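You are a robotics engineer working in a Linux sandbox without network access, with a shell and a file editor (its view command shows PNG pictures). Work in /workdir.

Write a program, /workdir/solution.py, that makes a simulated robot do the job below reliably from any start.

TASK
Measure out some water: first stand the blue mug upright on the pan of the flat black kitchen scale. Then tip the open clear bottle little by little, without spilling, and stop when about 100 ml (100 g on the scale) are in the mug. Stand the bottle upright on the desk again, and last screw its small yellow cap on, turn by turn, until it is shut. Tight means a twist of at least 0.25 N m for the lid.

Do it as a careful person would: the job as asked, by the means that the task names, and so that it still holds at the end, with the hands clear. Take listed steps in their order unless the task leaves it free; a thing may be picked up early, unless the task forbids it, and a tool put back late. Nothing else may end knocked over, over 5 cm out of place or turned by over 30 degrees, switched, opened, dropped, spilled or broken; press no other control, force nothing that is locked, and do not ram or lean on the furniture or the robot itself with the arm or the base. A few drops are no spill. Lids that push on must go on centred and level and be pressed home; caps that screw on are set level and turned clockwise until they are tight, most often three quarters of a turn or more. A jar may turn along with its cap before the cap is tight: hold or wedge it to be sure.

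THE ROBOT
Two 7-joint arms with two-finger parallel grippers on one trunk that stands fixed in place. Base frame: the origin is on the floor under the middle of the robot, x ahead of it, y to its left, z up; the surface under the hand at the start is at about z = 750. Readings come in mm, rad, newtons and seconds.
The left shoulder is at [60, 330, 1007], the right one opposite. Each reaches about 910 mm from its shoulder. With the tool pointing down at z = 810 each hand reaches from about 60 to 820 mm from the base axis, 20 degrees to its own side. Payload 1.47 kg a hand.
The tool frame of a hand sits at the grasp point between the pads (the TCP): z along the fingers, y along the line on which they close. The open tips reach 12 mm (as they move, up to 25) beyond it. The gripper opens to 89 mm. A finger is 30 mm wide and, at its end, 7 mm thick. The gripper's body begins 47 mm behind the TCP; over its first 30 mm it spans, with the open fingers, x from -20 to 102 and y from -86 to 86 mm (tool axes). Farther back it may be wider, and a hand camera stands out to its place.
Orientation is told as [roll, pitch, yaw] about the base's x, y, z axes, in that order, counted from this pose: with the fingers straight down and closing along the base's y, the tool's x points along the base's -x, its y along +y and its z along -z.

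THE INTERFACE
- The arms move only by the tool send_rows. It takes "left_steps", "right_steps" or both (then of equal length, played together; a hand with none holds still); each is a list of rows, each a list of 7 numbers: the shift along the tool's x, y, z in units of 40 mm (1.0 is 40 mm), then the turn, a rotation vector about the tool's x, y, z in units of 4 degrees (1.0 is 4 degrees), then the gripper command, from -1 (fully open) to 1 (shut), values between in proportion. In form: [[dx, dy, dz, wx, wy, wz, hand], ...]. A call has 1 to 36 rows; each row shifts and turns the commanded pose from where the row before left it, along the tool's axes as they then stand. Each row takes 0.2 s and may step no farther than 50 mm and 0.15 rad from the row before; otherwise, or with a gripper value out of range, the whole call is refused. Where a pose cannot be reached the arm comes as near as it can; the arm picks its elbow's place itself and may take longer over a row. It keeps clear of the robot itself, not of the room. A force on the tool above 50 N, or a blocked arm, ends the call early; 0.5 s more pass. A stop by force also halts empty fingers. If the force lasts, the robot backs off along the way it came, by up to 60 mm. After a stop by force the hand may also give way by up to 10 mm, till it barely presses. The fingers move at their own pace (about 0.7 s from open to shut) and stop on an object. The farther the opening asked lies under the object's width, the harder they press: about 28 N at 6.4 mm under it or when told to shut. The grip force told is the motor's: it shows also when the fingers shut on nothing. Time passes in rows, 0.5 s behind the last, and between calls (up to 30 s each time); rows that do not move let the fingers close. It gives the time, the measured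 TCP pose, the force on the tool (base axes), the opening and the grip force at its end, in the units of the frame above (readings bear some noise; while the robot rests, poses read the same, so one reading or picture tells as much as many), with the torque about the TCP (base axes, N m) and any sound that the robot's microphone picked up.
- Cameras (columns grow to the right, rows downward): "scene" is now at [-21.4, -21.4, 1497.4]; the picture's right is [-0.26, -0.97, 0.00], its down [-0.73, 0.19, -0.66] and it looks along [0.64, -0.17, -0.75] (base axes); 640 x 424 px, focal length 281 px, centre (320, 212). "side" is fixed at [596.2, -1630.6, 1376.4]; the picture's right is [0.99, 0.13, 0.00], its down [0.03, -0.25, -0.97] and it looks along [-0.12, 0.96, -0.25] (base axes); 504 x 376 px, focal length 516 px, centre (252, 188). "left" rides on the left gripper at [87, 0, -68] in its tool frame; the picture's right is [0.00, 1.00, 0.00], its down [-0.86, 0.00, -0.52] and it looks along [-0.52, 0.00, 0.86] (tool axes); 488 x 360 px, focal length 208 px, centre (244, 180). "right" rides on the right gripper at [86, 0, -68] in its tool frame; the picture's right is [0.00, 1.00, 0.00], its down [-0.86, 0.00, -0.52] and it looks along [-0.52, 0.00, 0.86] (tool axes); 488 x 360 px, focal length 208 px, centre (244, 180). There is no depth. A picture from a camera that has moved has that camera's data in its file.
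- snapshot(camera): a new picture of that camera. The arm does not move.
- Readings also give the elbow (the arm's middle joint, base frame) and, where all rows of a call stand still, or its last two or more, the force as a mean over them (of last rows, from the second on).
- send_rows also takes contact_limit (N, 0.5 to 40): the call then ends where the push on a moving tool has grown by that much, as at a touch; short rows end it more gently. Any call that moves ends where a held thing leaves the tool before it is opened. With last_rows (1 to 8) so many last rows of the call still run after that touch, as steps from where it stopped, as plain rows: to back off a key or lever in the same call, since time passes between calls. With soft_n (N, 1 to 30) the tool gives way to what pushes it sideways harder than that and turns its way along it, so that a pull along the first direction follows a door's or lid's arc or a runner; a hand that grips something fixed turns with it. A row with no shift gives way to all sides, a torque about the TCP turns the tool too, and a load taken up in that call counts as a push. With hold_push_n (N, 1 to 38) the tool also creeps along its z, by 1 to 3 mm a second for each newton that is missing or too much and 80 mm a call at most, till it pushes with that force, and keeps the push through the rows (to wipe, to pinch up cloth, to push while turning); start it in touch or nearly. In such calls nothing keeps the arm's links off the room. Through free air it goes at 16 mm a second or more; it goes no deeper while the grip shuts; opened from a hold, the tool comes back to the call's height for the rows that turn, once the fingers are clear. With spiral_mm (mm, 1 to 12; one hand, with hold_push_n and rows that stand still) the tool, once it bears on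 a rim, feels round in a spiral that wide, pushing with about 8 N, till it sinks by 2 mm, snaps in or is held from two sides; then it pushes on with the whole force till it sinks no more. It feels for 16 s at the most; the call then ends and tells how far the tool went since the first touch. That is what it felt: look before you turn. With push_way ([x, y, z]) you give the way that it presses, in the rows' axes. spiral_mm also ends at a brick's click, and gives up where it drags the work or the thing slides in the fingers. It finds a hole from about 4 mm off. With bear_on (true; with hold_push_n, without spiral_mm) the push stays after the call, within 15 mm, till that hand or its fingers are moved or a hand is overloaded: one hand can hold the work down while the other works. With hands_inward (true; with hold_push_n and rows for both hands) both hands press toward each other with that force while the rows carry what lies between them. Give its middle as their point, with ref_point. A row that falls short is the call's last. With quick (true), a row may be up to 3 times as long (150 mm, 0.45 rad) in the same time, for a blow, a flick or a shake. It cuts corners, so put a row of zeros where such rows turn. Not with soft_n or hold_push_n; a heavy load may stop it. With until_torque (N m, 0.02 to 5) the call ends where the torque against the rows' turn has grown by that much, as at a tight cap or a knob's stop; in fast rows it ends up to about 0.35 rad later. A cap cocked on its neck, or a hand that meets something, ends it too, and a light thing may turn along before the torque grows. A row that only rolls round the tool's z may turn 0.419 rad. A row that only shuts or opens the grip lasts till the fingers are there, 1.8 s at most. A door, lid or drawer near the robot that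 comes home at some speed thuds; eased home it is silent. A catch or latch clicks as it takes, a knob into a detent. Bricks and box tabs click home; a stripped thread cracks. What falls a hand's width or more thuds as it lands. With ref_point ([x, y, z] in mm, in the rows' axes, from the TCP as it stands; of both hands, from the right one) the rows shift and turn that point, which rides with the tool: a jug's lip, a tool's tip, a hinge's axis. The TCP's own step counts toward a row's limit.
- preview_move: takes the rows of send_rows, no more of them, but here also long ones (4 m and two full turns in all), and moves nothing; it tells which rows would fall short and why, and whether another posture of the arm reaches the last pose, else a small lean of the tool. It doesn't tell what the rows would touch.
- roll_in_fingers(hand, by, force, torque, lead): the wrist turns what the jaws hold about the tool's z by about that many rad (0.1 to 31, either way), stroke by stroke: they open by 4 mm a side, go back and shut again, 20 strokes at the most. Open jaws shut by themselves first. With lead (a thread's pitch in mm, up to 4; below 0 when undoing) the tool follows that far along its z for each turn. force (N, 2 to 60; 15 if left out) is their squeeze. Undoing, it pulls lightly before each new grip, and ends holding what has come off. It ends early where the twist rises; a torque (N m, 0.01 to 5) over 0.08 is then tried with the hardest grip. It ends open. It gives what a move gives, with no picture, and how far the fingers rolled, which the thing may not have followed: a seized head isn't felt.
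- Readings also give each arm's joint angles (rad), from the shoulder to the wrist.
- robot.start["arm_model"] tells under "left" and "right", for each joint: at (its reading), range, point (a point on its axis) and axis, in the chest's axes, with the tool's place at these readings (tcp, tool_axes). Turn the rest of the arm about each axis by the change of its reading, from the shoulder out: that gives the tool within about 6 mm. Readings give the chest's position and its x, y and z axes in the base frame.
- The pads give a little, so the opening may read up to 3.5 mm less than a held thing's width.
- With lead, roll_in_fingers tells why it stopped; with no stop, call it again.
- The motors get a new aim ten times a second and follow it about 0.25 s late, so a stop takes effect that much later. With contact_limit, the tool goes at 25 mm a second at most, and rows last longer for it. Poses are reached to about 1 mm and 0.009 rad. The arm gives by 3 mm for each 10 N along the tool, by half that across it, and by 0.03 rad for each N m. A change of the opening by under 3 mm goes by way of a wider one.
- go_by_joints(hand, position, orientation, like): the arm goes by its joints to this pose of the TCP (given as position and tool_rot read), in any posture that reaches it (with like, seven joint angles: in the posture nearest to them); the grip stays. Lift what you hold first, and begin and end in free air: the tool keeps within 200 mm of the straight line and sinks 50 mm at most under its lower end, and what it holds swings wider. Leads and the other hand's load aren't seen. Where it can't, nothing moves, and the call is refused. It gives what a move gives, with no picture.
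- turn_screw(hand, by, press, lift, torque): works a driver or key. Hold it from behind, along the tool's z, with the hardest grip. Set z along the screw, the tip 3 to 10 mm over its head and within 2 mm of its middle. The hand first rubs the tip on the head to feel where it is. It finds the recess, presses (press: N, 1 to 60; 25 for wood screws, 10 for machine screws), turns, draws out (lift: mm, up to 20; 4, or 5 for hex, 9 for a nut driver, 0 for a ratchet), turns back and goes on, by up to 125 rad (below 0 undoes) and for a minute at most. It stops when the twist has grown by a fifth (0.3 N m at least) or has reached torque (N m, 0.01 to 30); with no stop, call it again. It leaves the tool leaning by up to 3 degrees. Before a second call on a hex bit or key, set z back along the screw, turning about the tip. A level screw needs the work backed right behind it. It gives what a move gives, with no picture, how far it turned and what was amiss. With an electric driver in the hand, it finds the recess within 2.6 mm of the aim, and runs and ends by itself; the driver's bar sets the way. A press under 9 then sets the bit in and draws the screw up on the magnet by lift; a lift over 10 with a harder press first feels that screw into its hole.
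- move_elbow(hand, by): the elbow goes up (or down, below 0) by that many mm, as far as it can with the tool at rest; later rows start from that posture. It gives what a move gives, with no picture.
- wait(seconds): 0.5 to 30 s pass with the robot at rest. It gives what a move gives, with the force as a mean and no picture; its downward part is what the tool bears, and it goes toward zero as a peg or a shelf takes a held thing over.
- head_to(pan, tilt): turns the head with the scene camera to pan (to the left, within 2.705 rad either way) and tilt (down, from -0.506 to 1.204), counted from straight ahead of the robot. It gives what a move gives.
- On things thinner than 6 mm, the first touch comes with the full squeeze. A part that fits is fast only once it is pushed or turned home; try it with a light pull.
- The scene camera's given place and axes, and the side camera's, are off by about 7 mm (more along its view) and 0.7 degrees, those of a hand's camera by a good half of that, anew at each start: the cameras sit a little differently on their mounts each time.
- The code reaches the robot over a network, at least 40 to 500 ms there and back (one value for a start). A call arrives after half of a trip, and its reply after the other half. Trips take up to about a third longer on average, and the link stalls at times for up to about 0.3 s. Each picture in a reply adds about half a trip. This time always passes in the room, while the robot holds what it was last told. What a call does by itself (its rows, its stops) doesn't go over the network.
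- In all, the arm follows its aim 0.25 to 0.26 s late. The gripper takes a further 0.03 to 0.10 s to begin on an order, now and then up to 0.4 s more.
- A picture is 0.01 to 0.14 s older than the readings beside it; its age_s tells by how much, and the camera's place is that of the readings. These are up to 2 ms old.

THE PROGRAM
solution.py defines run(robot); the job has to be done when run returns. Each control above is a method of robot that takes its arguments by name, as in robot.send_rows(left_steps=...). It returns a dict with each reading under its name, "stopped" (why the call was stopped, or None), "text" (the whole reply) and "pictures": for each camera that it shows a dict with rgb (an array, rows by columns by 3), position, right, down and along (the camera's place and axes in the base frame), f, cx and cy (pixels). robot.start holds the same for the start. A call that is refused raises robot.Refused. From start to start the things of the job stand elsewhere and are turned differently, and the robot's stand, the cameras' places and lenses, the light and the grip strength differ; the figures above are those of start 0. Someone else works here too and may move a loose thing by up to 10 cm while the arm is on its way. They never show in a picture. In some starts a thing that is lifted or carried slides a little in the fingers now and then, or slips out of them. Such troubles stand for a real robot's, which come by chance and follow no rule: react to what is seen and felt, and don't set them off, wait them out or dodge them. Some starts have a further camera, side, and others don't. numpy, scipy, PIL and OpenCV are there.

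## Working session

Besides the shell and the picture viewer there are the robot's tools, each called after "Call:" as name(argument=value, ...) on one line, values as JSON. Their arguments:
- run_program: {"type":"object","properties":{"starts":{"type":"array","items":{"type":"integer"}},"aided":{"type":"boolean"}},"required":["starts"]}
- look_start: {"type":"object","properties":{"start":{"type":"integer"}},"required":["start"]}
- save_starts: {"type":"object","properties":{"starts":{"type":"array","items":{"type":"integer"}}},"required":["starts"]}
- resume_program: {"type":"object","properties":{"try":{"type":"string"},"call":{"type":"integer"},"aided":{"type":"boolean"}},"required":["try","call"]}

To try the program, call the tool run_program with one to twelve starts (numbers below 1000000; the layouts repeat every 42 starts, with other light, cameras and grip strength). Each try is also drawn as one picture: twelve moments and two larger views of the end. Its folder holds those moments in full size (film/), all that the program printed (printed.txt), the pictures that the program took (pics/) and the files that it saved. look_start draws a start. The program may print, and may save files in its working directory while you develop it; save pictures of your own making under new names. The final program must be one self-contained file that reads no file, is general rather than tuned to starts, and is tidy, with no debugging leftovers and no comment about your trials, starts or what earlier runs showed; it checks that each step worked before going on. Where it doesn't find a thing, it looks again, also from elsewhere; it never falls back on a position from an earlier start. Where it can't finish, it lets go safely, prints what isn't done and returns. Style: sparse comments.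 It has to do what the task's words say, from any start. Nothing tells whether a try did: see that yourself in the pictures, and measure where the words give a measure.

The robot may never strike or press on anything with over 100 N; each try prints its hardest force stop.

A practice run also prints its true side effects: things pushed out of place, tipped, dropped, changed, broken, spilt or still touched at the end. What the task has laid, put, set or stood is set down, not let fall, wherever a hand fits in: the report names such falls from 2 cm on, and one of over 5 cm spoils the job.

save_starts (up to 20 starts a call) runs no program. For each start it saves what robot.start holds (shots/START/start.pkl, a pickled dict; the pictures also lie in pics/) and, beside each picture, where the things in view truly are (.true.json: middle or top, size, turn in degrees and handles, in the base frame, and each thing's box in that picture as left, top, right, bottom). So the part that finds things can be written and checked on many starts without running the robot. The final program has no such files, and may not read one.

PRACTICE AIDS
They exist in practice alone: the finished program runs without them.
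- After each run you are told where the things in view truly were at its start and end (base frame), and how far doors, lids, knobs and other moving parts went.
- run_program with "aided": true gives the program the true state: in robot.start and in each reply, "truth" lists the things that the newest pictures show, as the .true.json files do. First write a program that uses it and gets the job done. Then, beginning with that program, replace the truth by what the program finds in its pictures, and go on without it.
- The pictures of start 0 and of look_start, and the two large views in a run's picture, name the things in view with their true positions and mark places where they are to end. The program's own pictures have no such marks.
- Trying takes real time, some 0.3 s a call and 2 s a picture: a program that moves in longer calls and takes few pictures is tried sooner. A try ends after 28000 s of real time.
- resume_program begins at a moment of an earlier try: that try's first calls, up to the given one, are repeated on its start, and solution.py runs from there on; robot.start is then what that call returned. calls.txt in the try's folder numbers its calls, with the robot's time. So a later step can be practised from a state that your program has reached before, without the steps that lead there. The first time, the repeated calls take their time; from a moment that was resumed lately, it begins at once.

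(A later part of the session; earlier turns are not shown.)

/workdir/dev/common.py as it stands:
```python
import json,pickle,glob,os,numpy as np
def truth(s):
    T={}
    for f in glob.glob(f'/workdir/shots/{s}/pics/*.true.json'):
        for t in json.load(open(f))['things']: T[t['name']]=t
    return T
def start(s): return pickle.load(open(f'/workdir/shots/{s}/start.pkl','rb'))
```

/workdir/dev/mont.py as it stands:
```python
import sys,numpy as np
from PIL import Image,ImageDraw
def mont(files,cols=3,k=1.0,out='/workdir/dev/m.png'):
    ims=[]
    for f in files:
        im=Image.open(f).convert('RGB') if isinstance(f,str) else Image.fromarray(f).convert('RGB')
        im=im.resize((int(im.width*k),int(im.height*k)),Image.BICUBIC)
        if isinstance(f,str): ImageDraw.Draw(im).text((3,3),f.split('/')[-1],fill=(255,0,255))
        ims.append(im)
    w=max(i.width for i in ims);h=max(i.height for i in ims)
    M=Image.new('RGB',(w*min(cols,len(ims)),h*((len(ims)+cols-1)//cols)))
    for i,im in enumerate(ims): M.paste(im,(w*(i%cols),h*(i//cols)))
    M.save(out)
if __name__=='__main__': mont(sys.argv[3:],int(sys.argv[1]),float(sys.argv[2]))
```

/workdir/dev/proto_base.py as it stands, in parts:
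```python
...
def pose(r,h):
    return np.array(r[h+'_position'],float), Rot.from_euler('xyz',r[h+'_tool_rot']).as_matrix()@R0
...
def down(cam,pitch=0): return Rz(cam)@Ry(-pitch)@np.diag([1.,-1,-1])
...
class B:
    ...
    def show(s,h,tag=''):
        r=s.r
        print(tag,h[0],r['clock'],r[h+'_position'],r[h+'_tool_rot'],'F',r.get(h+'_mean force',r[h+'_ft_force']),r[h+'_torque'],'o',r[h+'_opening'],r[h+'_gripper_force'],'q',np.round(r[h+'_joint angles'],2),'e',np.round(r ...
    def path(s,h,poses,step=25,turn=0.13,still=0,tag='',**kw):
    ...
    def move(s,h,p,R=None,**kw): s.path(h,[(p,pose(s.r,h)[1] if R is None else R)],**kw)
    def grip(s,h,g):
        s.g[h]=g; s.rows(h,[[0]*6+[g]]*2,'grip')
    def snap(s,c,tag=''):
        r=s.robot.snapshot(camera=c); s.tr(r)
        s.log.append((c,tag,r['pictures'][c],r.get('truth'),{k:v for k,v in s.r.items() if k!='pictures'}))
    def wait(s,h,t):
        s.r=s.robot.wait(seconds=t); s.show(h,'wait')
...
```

```bash
cd /workdir/dev; cat > a3.py <<'E'
import pickle,numpy as np,cv2,sys
from mont import mont
from scipy.spatial.transform import Rotation as Rot
log=pickle.load(open('../runs/009_start0/log.pkl','rb'))
def samp(p,X):
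    Rc=np.array([p['right'],p['down'],p['along']]).T; q=(X-p['position'])@Rc
    return cv2.remap(p['rgb'],(q[...,0]/q[...,2]*p['f']+p['cx']-.5).astype('f'),(q[...,1]/q[...,2]*p['f']+p['cy']-.5).astype('f'),cv2.INTER_CUBIC)
gy,gx=np.meshgrid(np.arange(-30,-110,-1/2),np.arange(418,372,-1/2))
ims=[]
R=lambda st:Rot.from_euler('xyz',st['right_tool_rot']).as_matrix()
ax=R(log[0][4]).T@[0,0,1]
for l in log:
    if l[0]!='left': continue
    im=samp(l[2],np.stack([gx,gy,0*gx+768.5],-1)); t=np.degrees(np.arccos((R(l[4])@ax)[2]))
    cv2.putText(im,f"{l[1]} {t:.1f} {l[4]['clock']}",(2,14),0,0.5,(255,255,0)); ims.append(im)
mont(ims,9)
mont([log[i][2]['rgb'] for i in (0,45,52,-3)],2,1.5,'m2.png')
E
python3 a3.py; grep wait ../runs/009_start0/printed.txt | head -1
```

```text
wait r 57.2 [540.5, 102.7, 889.1] [0.012, -1.183, -0.014] F [0.0, -0.07, -2.7] [-0.03, -0.03, 0.01] o 60.5 27.4 q [ 0.47  0.56  0.56  1.95 -1.92  1.1  -0.82] e [ 218. -219. 1231.]  []
```

View /workdir/dev/m.png

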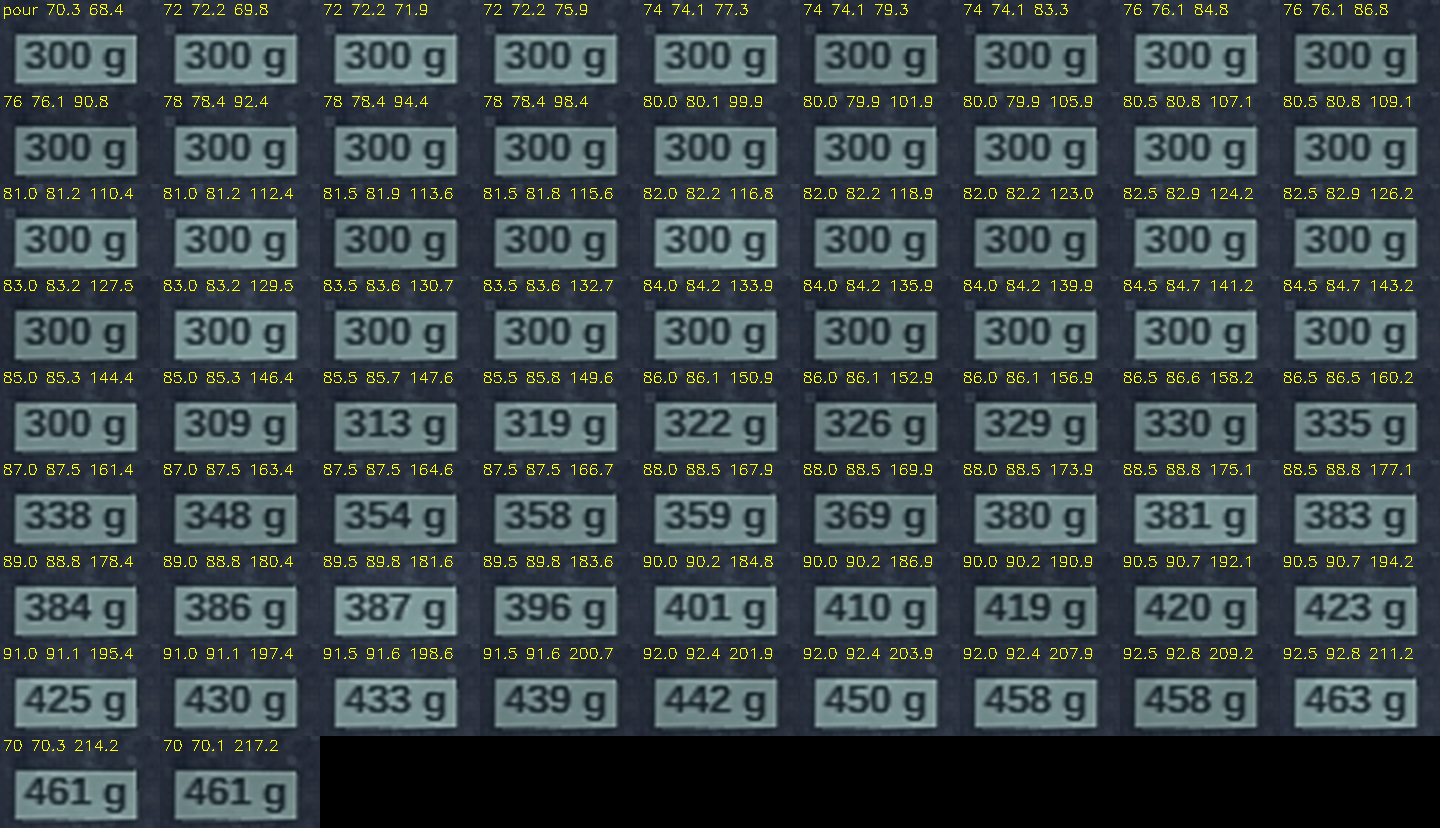

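View /workdir/dev/m2.png

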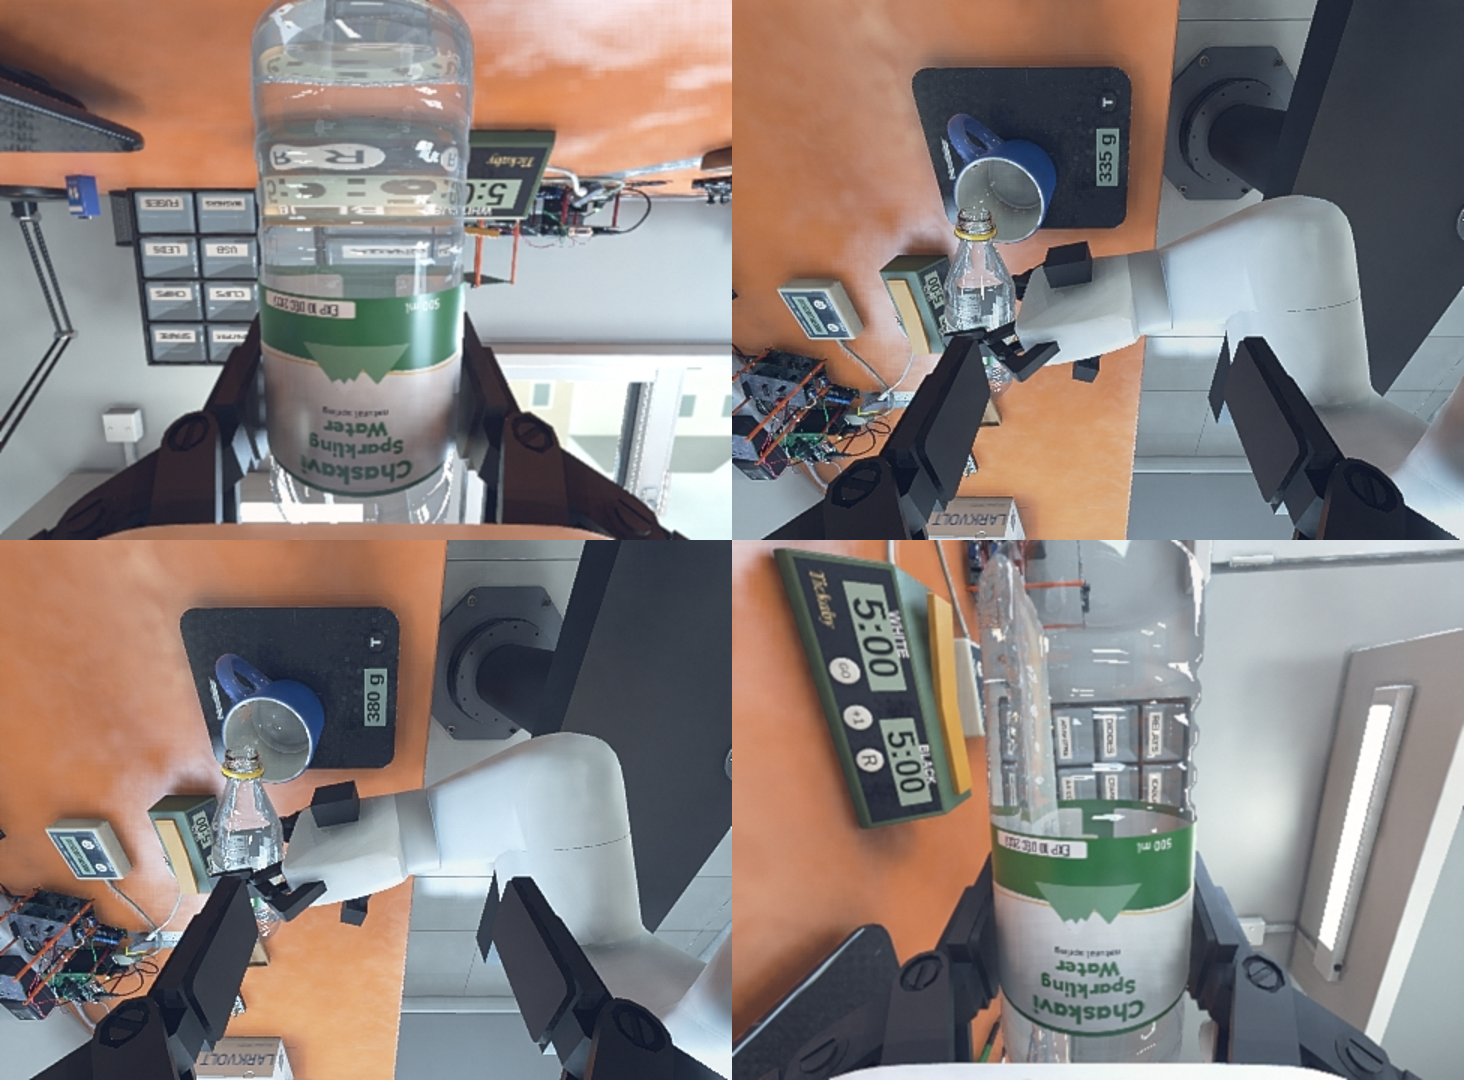

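```bash
cd /workdir; cat > dev/p1.py <<'E'
def side(az,dip=20): return down(az+180,dip-90)
def job(b):
    T=b.T; L,R='left','right'
    b.path(L,[([400,-50,1100],down(-90)),([450,220,1100],down(-90))])
    b.path(R,[([510,80,895],side(-10,22)),([400,75,885],side(0,22))],turn=0.08,step=12)
    b.move(R,[400,75,845],side(0,22),contact_limit=5); b.wait(R,1)
    b.snap(L,'ring'); b.snap(R); print(T['water bottle'])
    cap=np.array(T['lid']['centre'])
    b.move(L,[*cap[:2],1000],down(30)); b.snap(L,'cap')
    b.move(L,[*cap[:2],850],down(30)); b.snap(L,'cap')
    b.g[L]=-0.2
    b.move(L,[*cap[:2],800],down(30)); b.snap(L,'cap'); b.snap('side')
    b.move(L,[*cap[:2],760],down(30),contact_limit=4)
    p,_=pose(b.r,L)
    b.move(L,[*cap[:2],p[2]+6],down(30))
    b.grip(L,1); b.snap(L,'capheld')
    b.move(L,[*cap[:2],1010],down(30)); b.snap(L,'capheld'); print(T['lid'])
    b.snap('side');bo=np.array(T['water bottle']['centre'])
    b.move(L,[*bo[:2],1030],down(30)); b.snap(L,'neck')
    b.move(L,[*bo[:2],1000],down(30)); b.snap(L,'neck'); print(T['lid'],T['water bottle'])
    b.move(L,[*bo[:2],965],down(30),step=2,contact_limit=4); b.snap(L,'neck'); print(T['lid'],T['water bottle'])
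E
cat dev/proto_base.py dev/p1.py > solution.py
```

```text
(no output)
```

Call:
resume_program(try="009_start0", call=159, aided=true)

```text
start 0: the program ran to its end; ended at 238 s after 26 calls; force stops 0; side effects: bottle is still touched; bottle/cap is still touched; picture: runs/010_start0/film.png
truly, at the start (base frame, mm): mug middle [411.0, -317.0, 797.0], turned -129.0 degrees; kitchen scale pan top [498.0, -70.0, 768.0], turned -90.0 degrees; water bottle middle [540.0, 103.0, 856.0], turned -88.0 degrees; orange desk middle [717.0, 380.0, 375.0], turned -90.0 degrees; kitchen scale tare button middle [394.0, -125.0, 769.0], slid to -0.0 (shut 0.0, open 2.0); kitchen scale middle [480.0, -70.0, 759.0], turned -90.0 degrees; lid middle [450.0, 200.0, 756.0], turned -90.0 degrees
truly, at the end (base frame, mm): mug middle [499.0, -68.0, 815.0], turned -59.0 degrees; kitchen scale pan top [498.0, -70.0, 768.0], turned -90.0 degrees; water bottle middle [401.0, 75.0, 857.0], turned -88.0 degrees; orange desk middle [717.0, 380.0, 375.0], turned -90.0 degrees; lid middle [401.0, 75.0, 963.0], turned -90.0 degrees; kitchen scale middle [480.0, -70.0, 759.0], turned -90.0 degrees; kitchen scale tare button middle [394.0, -125.0, 769.0], slid to -0.0 (shut 0.0, open 2.0); chess clock middle [645.0, 130.0, 773.0], turned -90.0 degrees; clock lever middle [658.0, 130.0, 800.0], turned to 3.5 degrees (shut -4.0, open 4.0); spare white queen middle [622.0, 355.0, 765.0], turned -90.0 degrees; spare black queen middle [647.0, 347.0, 765.0], turned -90.0 degrees; wooden piece tray middle [632.0, 385.0, 757.0], turned -86.0 degrees; white serial lead middle [737.0, 272.0, 755.0]; serial link tester middle [812.0, 151.0, 763.0], turned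 -90.0 degrees; pen middle [670.0, -250.0, 755.0], turned -10.0 degrees
truly, parts that move: kitchen scale tare button slides from 0 (shut) to 2 (open) mm: -0 at the start, -0 to -0 on the way, -0 at the end; clock plus one minute key slides from 0 (shut) to 2 (open) mm: -0 at the start, -0 to -0 on the way, -0 at the end; clock lever turns from -4 (shut) to 4 (open) degrees: 3.5 at the start, 3.5 to 3.5 on the way, 3.5 at the end; clock start and pause key slides from 0 (shut) to 2 (open) mm: -0 at the start, -0 to -0 on the way, -0 at the end; tester clear key slides from 0 (shut) to 2 (open) mm: -0 at the start, -0 to -0 on the way, -0 at the end; tester ping key slides from 0 (shut) to 2 (open) mm: -0 at the start, -0 to -0 on the way, -0 at the end; clock reset key slides from 0 (shut) to 2 (open) mm: -0 at the start, -0 to -0 on the way, -0 at the end
.5, 1.7] [-0.04, 0.0, 0.02] o 52.8 0.0 q [ 0.43  0.19 -0.1   2.47  0.04  0.49  0.82] e [ 158.  291. 1287.] stopped in row 2 (left hand): the force on the tool changed by as much as was asked; the commanded pose now lies on the row's line, as far along as the tool got ["stopped in row 2 (left hand): the force on the tool changed by as much as was asked; the commanded pose now lies on the row's line, as far along as the tool got"]
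 l 226.0 [450.8, 199.7, 778.8] [-0.002, 0.002, -2.616] F [1.4, -0.8, 0.7] [0.01, 0.01, 0.04] o 52.8 0.2 q [ 0.43  0.17 -0.1   2.46  0.03  0.51  0.82] e [ 156.  295. 1285.]  []
grip l 227.5 [450.7, 199.4, 778.6] [0.005, -0.005, -2.618] F [0.03, 0.02, -0.11] [0.02, 0.02, 0.02] o 31.6 28.2 q [ 0.42  0.17 -0.1   2.46  0.05  0.51  0.8 ] e [ 155.  293. 1286.]  []
 l 230.5 [449.2, 197.7, 1009.2] [-0.003, -0.002, -2.618] F [0.2, -0.2, -0.6] [0.0, -0.01, 0.0] o 31.6 27.8 q [ 0.41 -0.22 -0.08  2.15 -0.02  1.22  0.87] e [  49.  341. 1304.]  []
{'name': 'lid', 'centre': [449.0, 198.0, 987.0], 'size': [32.0, 32.0, 13.0], 'yaw': -90.0, 'tilt': 0, 'foot_top_z': [980.0, 994.0]}
 l 233.1 [400.6, 76.1, 1031.7] [0.002, 0.005, -2.625] F [0.3, 0.2, -0.4] [0.01, -0.01, -0.04] o 31.6 28.0 q [ 0.52 -0.19  0.11  2.05  0.02  1.27  1.14] e [  53.  326. 1303.]  []
 l 234.7 [400.5, 75.3, 999.8] [-0.002, 0.0, -2.618] F [0.8, -0.7, -0.1] [0.0, 0.03, 0.02] o 31.6 27.8 q [ 0.52 -0.17  0.12  2.13  0.02  1.18  1.15] e [  59.  324. 1305.]  []
{'name': 'lid', 'centre': [400.0, 75.0, 978.0], 'size': [32.0, 32.0, 13.0], 'yaw': -90.0, 'tilt': 0, 'foot_top_z': [971.0, 984.0]} {'name': 'water bottle', 'centre': [401.0, 75.0, 857.0], 'size': [64.0, 64.0, 213.0], 'yaw': -88.0, 'tilt': 0, 'foot_top_z': [750.0, 963.0]}
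 l 237.8 [400.9, 74.6, 985.0] [0.0, -0.002, -2.618] F [0.9, -0.4, 0.7] [-0.11, 0.02, -0.06] o 31.6 28.1 q [ 0.52 -0.16  0.12  2.16  0.02  1.14  1.15] e [  60.  322. 1306.] stopped in row 10 (left hand): the force on the tool changed by as much as was asked; the commanded pose now lies on the row's line, as far along as the tool got ["stopped in row 10 (left hand): the force on the tool changed by as much as was asked; the commanded pose now lies on the row's line, as far along as the tool got"]
{'name': 'lid', 'centre': [401.0, 75.0, 963.0], 'size': [32.0, 32.0, 13.0], 'yaw': -90.0, 'tilt': 0, 'foot_top_z': [956.0, 970.0]} {'name': 'water bottle', 'centre': [401.0, 75.0, 857.0], 'size': [64.0, 64.0, 213.0], 'yaw': -88.0, 'tilt': 0, 'foot_top_z': [750.0, 963.0]}
```

```bash
cd /workdir; head -10 runs/010_start0/printed.txt | cut -c1-200; tail -4 runs/010_start0/calls.txt; cd dev; python3 -c "
import pickle
from mont import mont
log=pickle.load(open('../runs/010_start0/log.pkl','rb'))
print([(i,l[0],l[1]) for i,l in enumerate(log)])
mont([log[i][2]['rgb'] for i in (0,2,3,4,6,7,9,10,11)],3)
"
```

```text
 l 202.3 [448.3, 219.9, 1098.7] [0.0, 0.002, 1.572] F [0.4, 0.5, 0.6] [-0.02, 0.0, -0.03] o 89.0 0.0 q [ 0.72 -0.27 -0.37  1.92 -0.1   1.47 -1.2 ] e [  48.  366. 1302.]  []
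 r 209.0 [399.1, 74.4, 885.2] [0.021, -1.188, -0.019] F [0.2, 0.2, -1.0] [0.01, 0.0, 0.02] o 60.6 26.5 q [ 0.56  0.34  0.7   2.29 -1.74  1.25 -0.65] e [ 158. -229. 1270.]  []
 r 211.6 [400.3, 75.6, 850.3] [-0.002, -1.187, 0.003] F [0.0, 0.3, 0.8] [-0.03, -0.06, 0.01] o 60.6 26.9 q [ 0.59  0.45  0.67  2.27 -1.8   1.3  -0.59] e [ 178. -212. 1252.] stopped in row 2 (right han
wait r 213.3 [399.1, 74.7, 850.2] [-0.005, -1.187, 0.005] F [0.17, -0.05, -0.36] [0.01, -0.04, 0.01] o 60.6 26.7 q [ 0.59  0.45  0.67  2.28 -1.8   1.3  -0.59] e [ 178. -212. 1252.]  []
{'name': 'water bottle', 'centre': [401.0, 75.0, 857.0], 'size': [64.0, 64.0, 213.0], 'yaw': -88.0, 'tilt': 0, 'foot_top_z': [750.0, 963.0]}
 l 218.2 [449.3, 200.0, 1000.5] [0.002, 0.004, -2.616] F [-0.8, 1.3, 0.3] [-0.02, -0.02, 0.0] o 89.0 0.1 q [ 0.46 -0.22 -0.12  2.18 -0.03  1.18  0.87] e [  52.  342. 1304.]  []
 l 220.6 [451.0, 201.1, 849.8] [-0.002, 0.0, -2.618] F [-0.1, -0.8, 0.3] [0.01, 0.01, -0.01] o 89.0 0.1 q [ 0.44 -0.01 -0.12  2.42 -0.    0.73  0.85] e [ 110.  313. 1299.]  []
 l 222.0 [448.8, 202.0, 799.2] [-0.002, 0.0, -2.616] F [-1.4, -0.4, 0.3] [-0.01, -0.04, -0.03] o 52.8 0.0 q [ 0.43  0.11 -0.11  2.46  0.02  0.57  0.83] e [ 140.  300. 1296.]  []
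 l 224.9 [449.9, 199.1, 772.5] [-0.002, 0.0, -2.618] F [-0.5, 0.5, 1.7] [-0.04, 0.0, 0.02] o 52.8 0.0 q [ 0.43  0.19 -0.1   2.47  0.04  0.49  0.82] e [ 158.  291. 1287.] stopped in row 2 (left hand): 
 l 226.0 [450.8, 199.7, 778.8] [-0.002, 0.002, -2.616] F [1.4, -0.8, 0.7] [0.01, 0.01, 0.04] o 52.8 0.2 q [ 0.43  0.17 -0.1   2.46  0.03  0.51  0.82] e [ 156.  295. 1285.]  []
182 234.7 s send_rows
183 234.9 s snapshot
184 237.8 s send_rows
185 238.0 s snapshot
[(0, 'left', 'ring'), (1, 'right', ''), (2, 'left', 'cap'), (3, 'left', 'cap'), (4, 'left', 'cap'), (5, 'side', ''), (6, 'left', 'capheld'), (7, 'left', 'capheld'), (8, 'side', ''), (9, 'left', 'neck'), (10, 'left', 'neck'), (11, 'left', 'neck')]
```

View /workdir/dev/m.png

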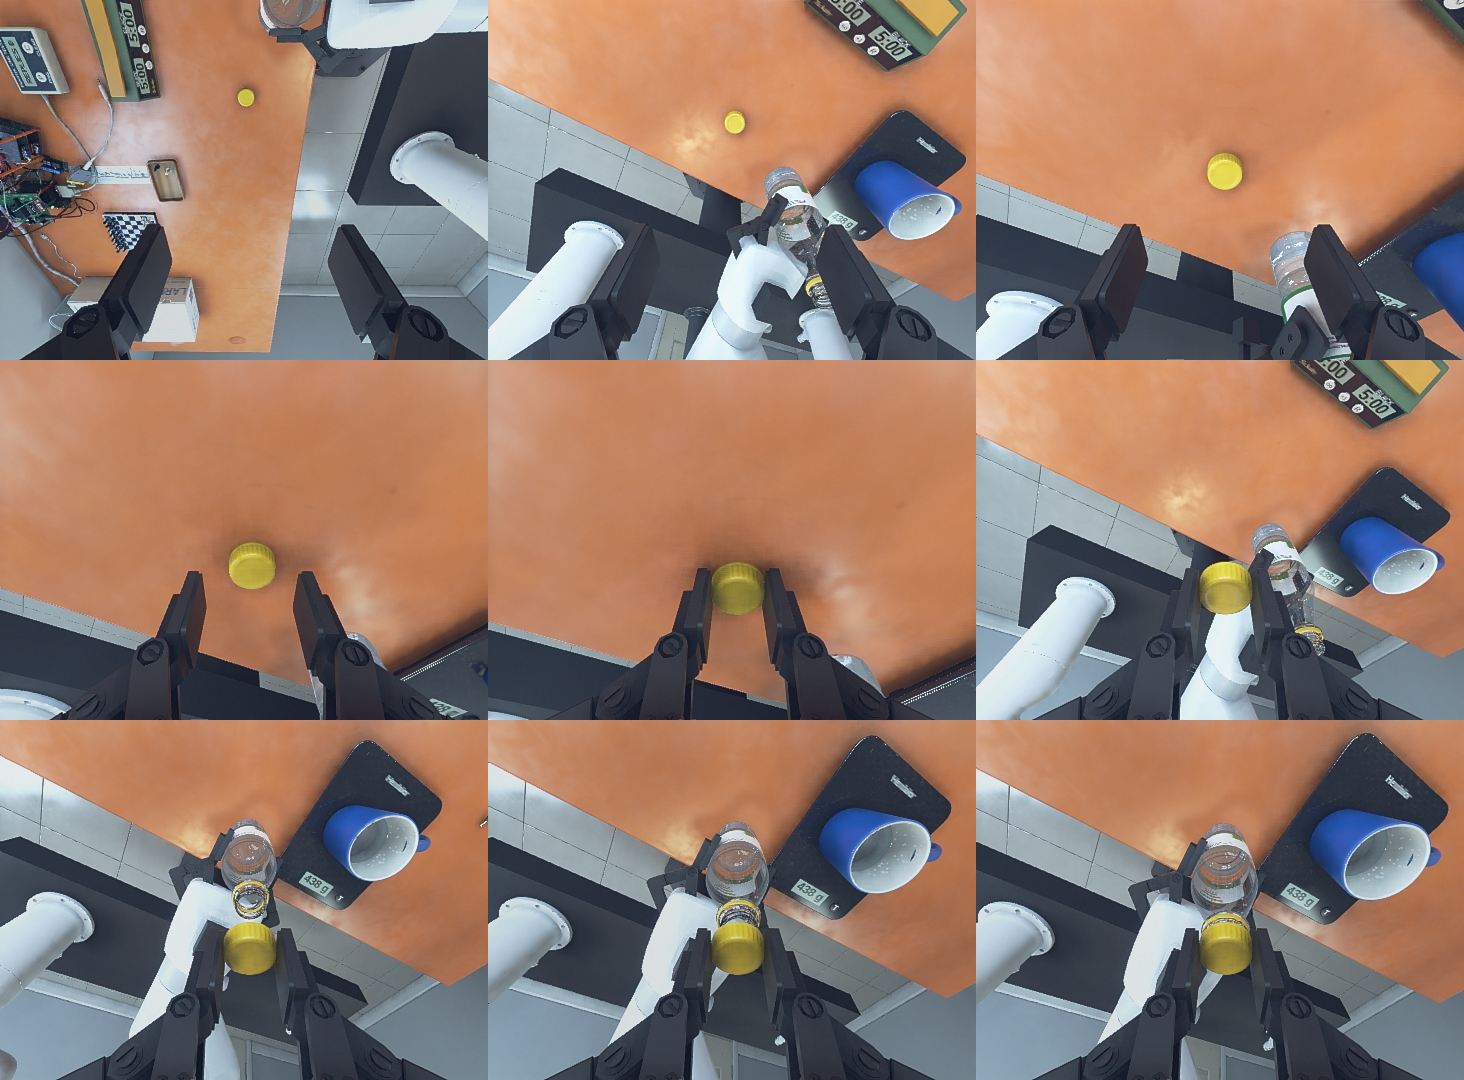

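```bash
cd /workdir; cat > dev/p1.py <<'E'
def job(b):
    T=b.T; L,R='left','right'
    for i in range(8):
        b.r=b.robot.roll_in_fingers(hand=L,by=3.0,force=15,torque=0.4,lead=2.7); b.show(L); b.show(R); b.snap(L); print(T['lid'],T['water bottle'])
        if b.r['stopped']: break
    print(b.r['text'],list(b.r))
E
cat dev/proto_base.py dev/p1.py > solution.py
```

```text
(no output)
```

Call:
resume_program(try="010_start0", call=184, aided=true)

```text
start 0: the program ran to its end; ended at 270 s after 4 calls; force stops 0; side effects: bottle is still touched; picture: runs/011_start0/film.png
truly, at the start (base frame, mm): mug middle [411.0, -317.0, 797.0], turned -129.0 degrees; kitchen scale pan top [498.0, -70.0, 768.0], turned -90.0 degrees; water bottle middle [540.0, 103.0, 856.0], turned -88.0 degrees; orange desk middle [717.0, 380.0, 375.0], turned -90.0 degrees; kitchen scale tare button middle [394.0, -125.0, 769.0], slid to -0.0 (shut 0.0, open 2.0); kitchen scale middle [480.0, -70.0, 759.0], turned -90.0 degrees; lid middle [450.0, 200.0, 756.0], turned -90.0 degrees
truly, at the end (base frame, mm): mug middle [499.0, -68.0, 815.0], turned -59.0 degrees; kitchen scale pan top [498.0, -70.0, 768.0], turned -90.0 degrees; water bottle middle [401.0, 75.0, 857.0], turned -88.0 degrees; orange desk middle [717.0, 380.0, 375.0], turned -90.0 degrees; lid middle [401.0, 75.0, 960.0], turned 4.0 degrees; kitchen scale middle [480.0, -70.0, 759.0], turned -90.0 degrees; clock reset key middle [615.0, 100.0, 767.0], slid to -0.0 (shut 0.0, open 2.0); clock plus one minute key middle [615.0, 124.0, 767.0], slid to -0.0 (shut 0.0, open 2.0); clock start and pause key middle [615.0, 148.0, 767.0], slid to -0.0 (shut 0.0, open 2.0); chess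 clock middle [645.0, 130.0, 773.0], turned -90.0 degrees; clock lever middle [658.0, 130.0, 800.0], turned to 3.5 degrees (shut -4.0, open 4.0); spare white queen middle [622.0, 355.0, 765.0], turned -90.0 degrees; spare black queen middle [647.0, 347.0, 765.0], turned -90.0 degrees; wooden piece tray middle [632.0, 385.0, 757.0], turned -86.0 degrees; white serial lead middle [737.0, 272.0, 755.0]; serial link tester middle [812.0, 151.0, 763.0], turned -90.0 degrees
truly, parts that move: kitchen scale tare button slides from 0 (shut) to 2 (open) mm: -0 at the start, -0 to -0 on the way, -0 at the end; clock reset key slides from 0 (shut) to 2 (open) mm: -0 at the start, -0 to -0 on the way, -0 at the end; clock plus one minute key slides from 0 (shut) to 2 (open) mm: -0 at the start, -0 to -0 on the way, -0 at the end; clock lever turns from -4 (shut) to 4 (open) degrees: 3.5 at the start, 3.5 to 3.5 on the way, 3.5 at the end; clock start and pause key slides from 0 (shut) to 2 (open) mm: -0 at the start, -0 to -0 on the way, -0 at the end; tester clear key slides from 0 (shut) to 2 (open) mm: -0 at the start, -0 to -0 on the way, -0 at the end; tester ping key slides from 0 (shut) to 2 (open) mm: -0 at the start, -0 to -0 on the way, -0 at the end
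ze': [32.0, 32.0, 13.0], 'yaw': 98.0, 'tilt': 0, 'foot_top_z': [955.0, 968.0]} {'name': 'water bottle', 'centre': [401.0, 75.0, 857.0], 'size': [64.0, 64.0, 213.0], 'yaw': -88.0, 'tilt': 0, 'foot_top_z': [750.0, 963.0]}
 l 269.3 [401.3, 75.1, 982.6] [0.007, 0.0, 2.063] F [0.06, 0.09, 0.05] [0.01, 0.02, 0.01] o 47.7 0.0 q [ 0.46 -0.15  0.17  2.16  0.04  1.14 -0.47] e [  62.  317. 1304.] the twist at the wrist rose to the torque asked for ['fingers rolled: 1.344', 'strokes: 3', 'stopped: the twist at the wrist rose to the torque asked for']
 r 269.3 [398.9, 74.8, 850.1] [-0.005, -1.185, 0.005] F [0.24, -0.36, 0.02] [-0.02, -0.03, -0.04] o 60.6 27.2 q [ 0.59  0.45  0.67  2.28 -1.8   1.3  -0.59] e [ 177. -213. 1251.] the twist at the wrist rose to the torque asked for ['fingers rolled: 1.344', 'strokes: 3', 'stopped: the twist at the wrist rose to the torque asked for']
{'name': 'lid', 'centre': [401.0, 75.0, 960.0], 'size': [32.0, 32.0, 13.0], 'yaw': 4.0, 'tilt': 0, 'foot_top_z': [954.0, 967.0]} {'name': 'water bottle', 'centre': [401.0, 75.0, 857.0], 'size': [64.0, 64.0, 213.0], 'yaw': -88.0, 'tilt': 0, 'foot_top_z': [750.0, 963.0]}
clock: 269.3
left_position: [401.3, 75.1, 982.6]
left_tool_rot: [0.007, 0.0, 2.063]
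left_ft_force: [-0.5, 0.6, 0.2]
left_mean force: [0.06, 0.09, 0.05]
left_torque: [0.01, 0.02, 0.01]
left_opening: 47.7
left_gripper_force: 0.0
left_joint angles: [0.457, -0.154, 0.173, 2.159, 0.035, 1.138, -0.466]
left_elbow: [62.4, 317.0, 1304.5]
right_position: [398.9, 74.8, 850.1]
right_tool_rot: [-0.005, -1.185, 0.005]
right_ft_force: [0.3, -0.3, -0.1]
right_mean force: [0.24, -0.36, 0.02]
right_torque: [-0.02, -0.03, -0.04]
right_opening: 60.6
right_gripper_force: 27.2
right_joint angles: [0.593, 0.447, 0.668, 2.276, -1.803, 1.297, -0.593]
right_elbow: [177.2, -213.4, 1251.3]
chest position: [-0.0, 0.0, 1007.3]
chest axes: [[1.0, 0.0, 0.0], [0.0, 1.0, 0.0], [0.0, 0.0, 1.0]]
head pan, tilt: [-0.26, 0.853]
fingers rolled: 1.344
strokes: 3
stopped: the twist at the wrist rose to the torque asked for ['stopped', 'text', 'clock', 'left_position', 'left_tool_rot', 'left_ft_force', 'left_mean force', 'left_torque', 'left_opening', 'left_gripper_force', 'left_joint angles', 'left_elbow', 'right_position', 'right_tool_rot', 'right_ft_force', 'right_mean force', 'right_torque', 'right_opening', 'right_gripper_force', 'right_joint angles', 'right_elbow', 'chest position', 'chest axes', 'head pan, tilt', 'fingers rolled', 'strokes', 'truth', 'pictures']
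```

```bash
cd /workdir/dev; cat > a4.py <<'E'
from common import *
import cv2
from mont import mont
def samp(p,X):
    Rc=np.array([p['right'],p['down'],p['along']]).T; q=(X-p['position'])@Rc
    return cv2.remap(p['rgb'],(q[...,0]/q[...,2]*p['f']+p['cx']-.5).astype('f'),(q[...,1]/q[...,2]*p['f']+p['cy']-.5).astype('f'),cv2.INTER_CUBIC)
def ortho(p,c,r,n=80):
    gy,gx=np.meshgrid(np.linspace(r,-r,n),np.linspace(r,-r,n)); return samp(p,np.stack([gx+c[0],gy+c[1],0*gx+c[2]],-1))
ims=[]
for s in range(0,48):
    T=truth(s); d=start(s); D=np.array(T['orange desk']['centre']); b=T['water bottle']['centre']; m=T['mug']['centre']
    L,R=d['pictures']['left'],d['pictures']['right']
    ims.append(np.hstack([ortho(L,[*b[:2],950],30),ortho(R,[*b[:2],950],30),ortho(L,[D[0]-267,D[1]-180,760],35),ortho(R,[D[0]-323,D[1]-450,768],45),ortho(R,[*m[:2],845],85)]))
mont(ims,4)
E
python3 a4.py
```

```text
(no output)
```

View /workdir/dev/m.png

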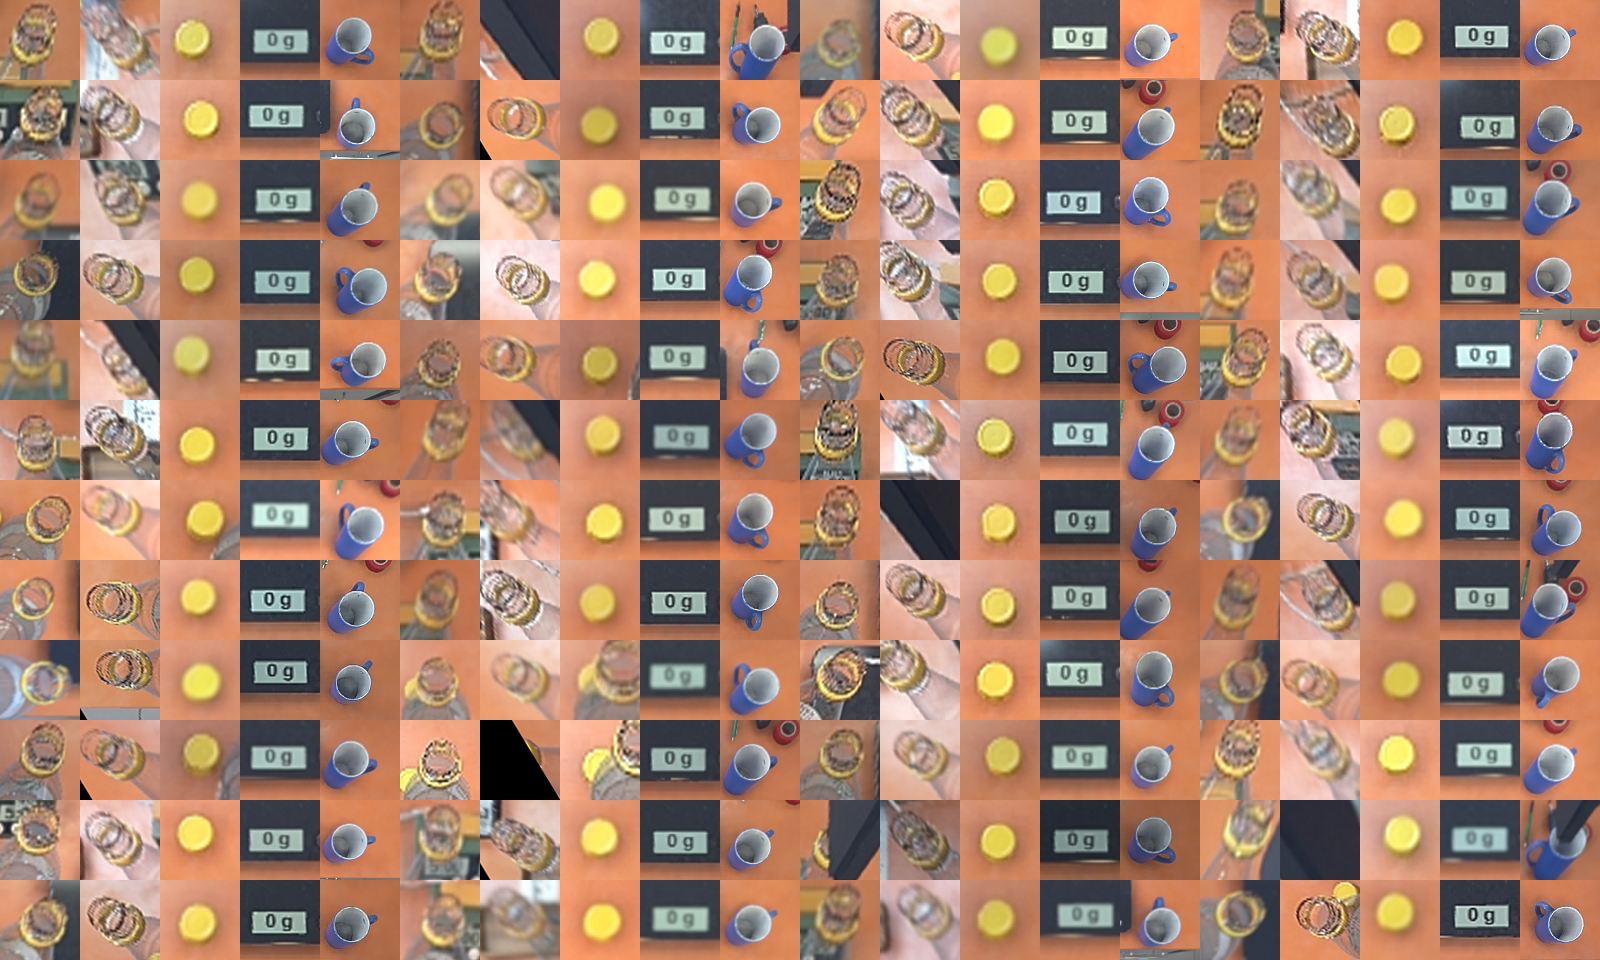

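```bash
cd /workdir; cat > dev/aided.py <<'E'
import numpy as np, pickle, time
from collections import namedtuple
from scipy.spatial.transform import Rotation as Rot
np.set_printoptions(suppress=True,linewidth=200)
DOWN=np.diag([-1.,1,-1])
Pose=namedtuple('Pose','x y z heading lean tip',defaults=(0,0))
def orient(h,l=0,t=0): return Rot.from_euler('ZXY',[h,t,-l],degrees=True).as_matrix()@DOWN
def U(a): return np.array([np.cos(np.radians(a)),np.sin(np.radians(a))])
def az(v): return np.degrees(np.arctan2(v[1],v[0]))
SH={'left':np.array([60,330.]),'right':np.array([60,-330.])}
L,R='left','right'
class B:
    def __init__(s,robot):
        s.robot=robot; s.r=robot.start; s.log=[]; s.T={}; s.g={L:-1,R:-1}; s.a={L:(0,0,0),R:(0,0,0)}; s.tr(s.r)
        for c in (L,R): s.log.append((c,'survey',s.r['pictures'][c],dict(s.T),{k:v for k,v in s.r.items() if k!='pictures'}))
    def tr(s,r):
        for t in r.get('truth',[]):
            o=s.T.get(t['name'])
            if t['name'] in ('mug','lid','water bottle','kitchen scale') and (o is None or np.abs(np.subtract(o['centre'],t['centre'])).max()>1):
                h=L if t['name']=='lid' else R
                p,Rm=s.pose(h)
                print('   TRUE',t['name'],t['centre'],t['yaw'],t['tilt'],'in tool',np.round(Rm.T@(t['centre']-p)))
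            s.T[t['name']]=t
    def pose(s,h): return np.array(s.r[h+'_position'],float), Rot.from_euler('xyz',s.r[h+'_tool_rot']).as_matrix()@DOWN
    def show(s,h,tag=''):
        r=s.r
        print(tag,h[0],r['clock'],r[h+'_position'],'F',r.get(h+'_mean force',r[h+'_ft_force']),'o',r[h+'_opening'],r[h+'_gripper_force'],'q',np.round(r[h+'_joint angles'],2),*[l[:150] for l in r['text'].split('\n') if not l.startswith(('left_','right_','left joints','right joints','chest','head','clock'))])
    def go(s,h,*poses,step=30,turn=7,still=0,**kw):
        p0,Ra=s.pose(h); cur=np.r_[p0,s.a[h]]; rows=[]
        for q in poses:
            q=np.array(q,float); n=int(max(1,np.ceil(np.linalg.norm((q-cur)[:3])/step),np.ceil(np.abs((q-cur)[3:]).sum()/turn)))
            for w in np.linspace(cur,q,n+1)[1:]:
                Rb=orient(*w[3:]); rows.append([*(Ra.T@(w[:3]-p0)/40),*(Rot.from_matrix(Ra.T@Rb).as_rotvec(degrees=True)/4),s.g[h]]); p0,Ra=w[:3],Rb
            cur=q
        s.a[h]=cur[3:]
        rows+=[[0]*6+[s.g[h]]]*still
        for i in range(0,len(rows),36):
            s.rows(h,rows[i:i+36],'',**kw)
            if s.r['stopped']: break
        e=np.linalg.norm(s.pose(h)[0]-p0)
        if not kw and (s.r['stopped'] or e>8):
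            print('PROBLEM',e,s.r['text'])
            for c in (L,R,'scene'): s.snap(c,'problem')
            raise StopIteration
    def rows(s,h,rows,tag='',**kw):
        s.r=s.robot.send_rows(**{h+'_steps':[[float(x) for x in r] for r in rows]},**kw); s.show(h,tag)
    def grip(s,h,g):
        s.g[h]=g; s.rows(h,[[0]*6+[g]]*2,'grip')
    def snap(s,c,tag=''):
        r=s.robot.snapshot(camera=c); s.tr(r)
        s.log.append((c,tag,r['pictures'][c],dict(s.T),{k:v for k,v in s.r.items() if k!='pictures'}))
    def wait(s,h,t):
        s.r=s.robot.wait(seconds=t); s.show(h,'wait')
    def xy(s,n): return np.array(s.T[n]['centre'][:2])
def run(robot):
    b=B(robot)
    try: job(b)
    except StopIteration: pass
    finally: pickle.dump(b.log,open('log.pkl','wb')); print('\n'*3000)
PZ=np.arange(0,214.); PR=np.interp(PZ,[0,130,140,190,194,195,203,204,213],[32,32,30,13,13,16.5,16.5,14,14])
def job(b):
    T=b.T
    b.go(L,Pose(380,340,1130,20))
    for P in (Pose(470,-120,1030,-20,-5),Pose(500,-130,1100,-100,-25),Pose(480,-100,1030,-190,-30),Pose(480,-120,1060,-280,-10)):
        b.go(R,P); b.snap(R,'survey')
    for k in range(3):
        m=b.xy('mug'); hy=T['mug']['yaw']; pan=np.array(T['kitchen scale pan']['top'][:2]); bo=b.xy('water bottle')
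        best=[]
        for k in range(-4,3):
            for fin in range(-140,11,10):
                h0,h1=hy+180*k,fin+180*k
                q=max(abs(h0+180-az(m-SH[R])),abs(h1+180-az(pan-SH[R])))
                gap=np.linalg.norm(pan-100*U(h1)-bo)
                best.append((5*max(0,q-140)+0.3*abs(h1-h0)+5*max(0,70-gap),h0,h1))
        _,h0,h1=min(best)
        b.go(R,Pose(*(m+60*U(h0)),1020,h0)); b.snap(R,'mug')
        if np.linalg.norm(b.xy('mug')-m)>3: continue
        b.go(R,Pose(*(m+40*U(h0)),920,h0)); b.snap(R,'mug')
        if np.linalg.norm(b.xy('mug')-m)>3: continue
        b.go(R,Pose(*m,875,h0)); b.snap(R,'mug')
        if np.linalg.norm(b.xy('mug')-m)<3: break
    b.go(R,Pose(*m,824,h0),contact_limit=6); b.grip(R,1); b.snap(R,'mugheld')
    b.go(R,Pose(*m,864,h0),step=10,still=4); b.snap(R,'mugheld')
    b.go(R,Pose(*pan,864,h1),step=15,still=4); b.snap(R,'mugheld')
    pan=np.array(T['kitchen scale pan']['top'][:2])
    b.go(R,Pose(*pan,864,h1),Pose(*pan,836,h1),step=3,contact_limit=5); b.snap(R,'mugheld')
    b.grip(R,-1); b.go(R,Pose(*pan,920,h1),step=15); b.snap(R,'mugon')
    b.go(R,Pose(*pan,1020,h1)); b.snap(R,'mugon')
    b.go(R,Pose(360,-220,1050,-20))
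    bo=b.xy('water bottle')
    for P in (Pose(470,150,1030,10,-5),Pose(520,200,1100,90,-25),Pose(490,170,1030,180,-30),Pose(490,170,1060,270,-10)):
        b.go(L,P); b.snap(L,'survey')
    for k in range(3):
        for h in (90,270):
            bo=b.xy('water bottle'); b.go(L,Pose(*(bo+55*U(h)),1015,h)); b.snap(L,'ring')
        bo=b.xy('water bottle'); m=b.xy('mug')
        b.go(L,Pose(max(bo[0]+20,420),bo[1]+130,1080,270,10)); b.snap(L,'watch')
        hb=np.clip((430-bo[0])*0.33,0,50)
        b.go(R,Pose(400,-100,1070,-20,68),Pose(*(bo-110*U(hb)),1070,hb,68)); b.snap(L,'watch')
        ok=np.linalg.norm(b.xy('water bottle')-bo)<3
        for d,z in ((100,940),(70,872)):
            if ok:
                b.go(R,Pose(*(bo-d*U(hb)),z,hb,68)); b.snap(L,'watch'); b.snap(R,'approach'); ok=np.linalg.norm(b.xy('water bottle')-bo)<3
        if ok: break
        b.go(R,Pose(*(bo-110*U(hb)),1070,hb,68),Pose(400,-200,1070,-20,68))
    b.go(R,Pose(*bo,850,hb,68),contact_limit=4); b.grip(R,1); b.snap(R,'bheld'); b.snap(L,'watch')
    p,Rg=b.pose(R); mouth=Rg.T@(np.r_[b.xy('water bottle'),963]-p)
    b.go(R,Pose(*bo,890,hb,68),step=8); b.wait(R,4); b.snap(R,'bheld'); b.snap(L,'watchheld')
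    hp=az(m-SH[R])-40; d=U(hp-90)
    def pour(t):
        c,s=np.cos(np.radians(t)),np.sin(np.radians(t))
        back=np.interp(t,[0,50],[135,12])
        x=-back-(213-PZ)*s+PR*c; z=-(213-PZ)*c-PR*s
        gap=np.maximum(abs(x)-39,0); need=np.where(gap<14,863+np.sqrt(np.maximum(196-gap**2,0)),np.interp(t,[0,20],[790,812]))
        return Pose(*(np.r_[m-d*back,(need-z).max()]-orient(hp,68,t)@mouth),hp,68,t)
    b.go(L,Pose(450,200,1100,270))
    b.go(R,pour(0),step=12); b.snap(R,'bheld')
    b.go(R,*[pour(t) for t in range(5,56,5)],step=14,turn=3); b.snap(R,'bheld')
    lcd=b.xy('kitchen scale')-[86,0]
    b.go(L,Pose(lcd[0]+10,lcd[1],1090,270),Pose(lcd[0]+10,lcd[1],1000,270)); b.snap(L,'pour')
    for t in [65,72,78,81,83,84,85,86,87,88,88.7,89.3]:
        b.go(R,pour(t),turn=1.5,still=8 if t>83 else 0); b.snap(L,'pour')
    b.go(R,pour(80),pour(65),turn=3); b.snap(L,'pour'); b.snap(R,'bheld')
    cap=b.xy('lid')
    b.go(L,Pose(lcd[0]+10,lcd[1],1100,270),Pose(450,220,1100,270))
    spot=b.xy('kitchen scale')+[-85,138]; hs=np.clip((430-spot[0])*0.33,0,50)
    b.go(R,*[pour(t) for t in range(60,-1,-5)],Pose(*spot,890,hs,68),step=14,turn=5); b.snap(R,'bheld')
    b.go(R,Pose(*spot,840,hs,68),contact_limit=4); b.snap(R,'bheld')
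    b.grip(R,-0.7); b.grip(R,1); b.snap(R,'bheld')
    hc=az(spot-cap)%360-20
    for k in range(3):
        cap=b.xy('lid'); ok=True; b.g[L]=-0.2
        for z in (1020,880,800):
            if ok: b.go(L,Pose(*cap,z,hc)); b.snap(L,'cap'); ok=np.linalg.norm(b.xy('lid')-cap)<3
        if ok: break
    b.go(L,Pose(*cap,777.5,hc),contact_limit=4); b.grip(L,1); b.snap(L,'capheld')
    b.go(L,Pose(*cap,800,hc),step=10); b.snap(L,'capheld')
    b.go(L,Pose(*cap,1030,hc)); b.snap(L,'capheld')
    bo=b.xy('water bottle')
    b.go(L,Pose(*(bo+55*U(180)),1020,180)); b.snap(L,'neck')
    b.go(L,Pose(*bo,1000,180)); b.snap(L,'capheld')
    b.go(L,Pose(*bo,975,180),step=2,contact_limit=4); b.snap(L,'capon')
    b.r=b.robot.roll_in_fingers(hand=L,by=12.0,force=15,torque=0.4,lead=3.0); b.show(L); b.snap(L,'capon')
    b.g[L]=-1; b.go(L,Pose(*bo,1060,180)); b.grip(R,-1); b.go(R,Pose(*(bo-80*U(hs)),880,hs,68)); b.snap(L,'end')
E
cp dev/aided.py solution.py
```

```text
(no output)
```

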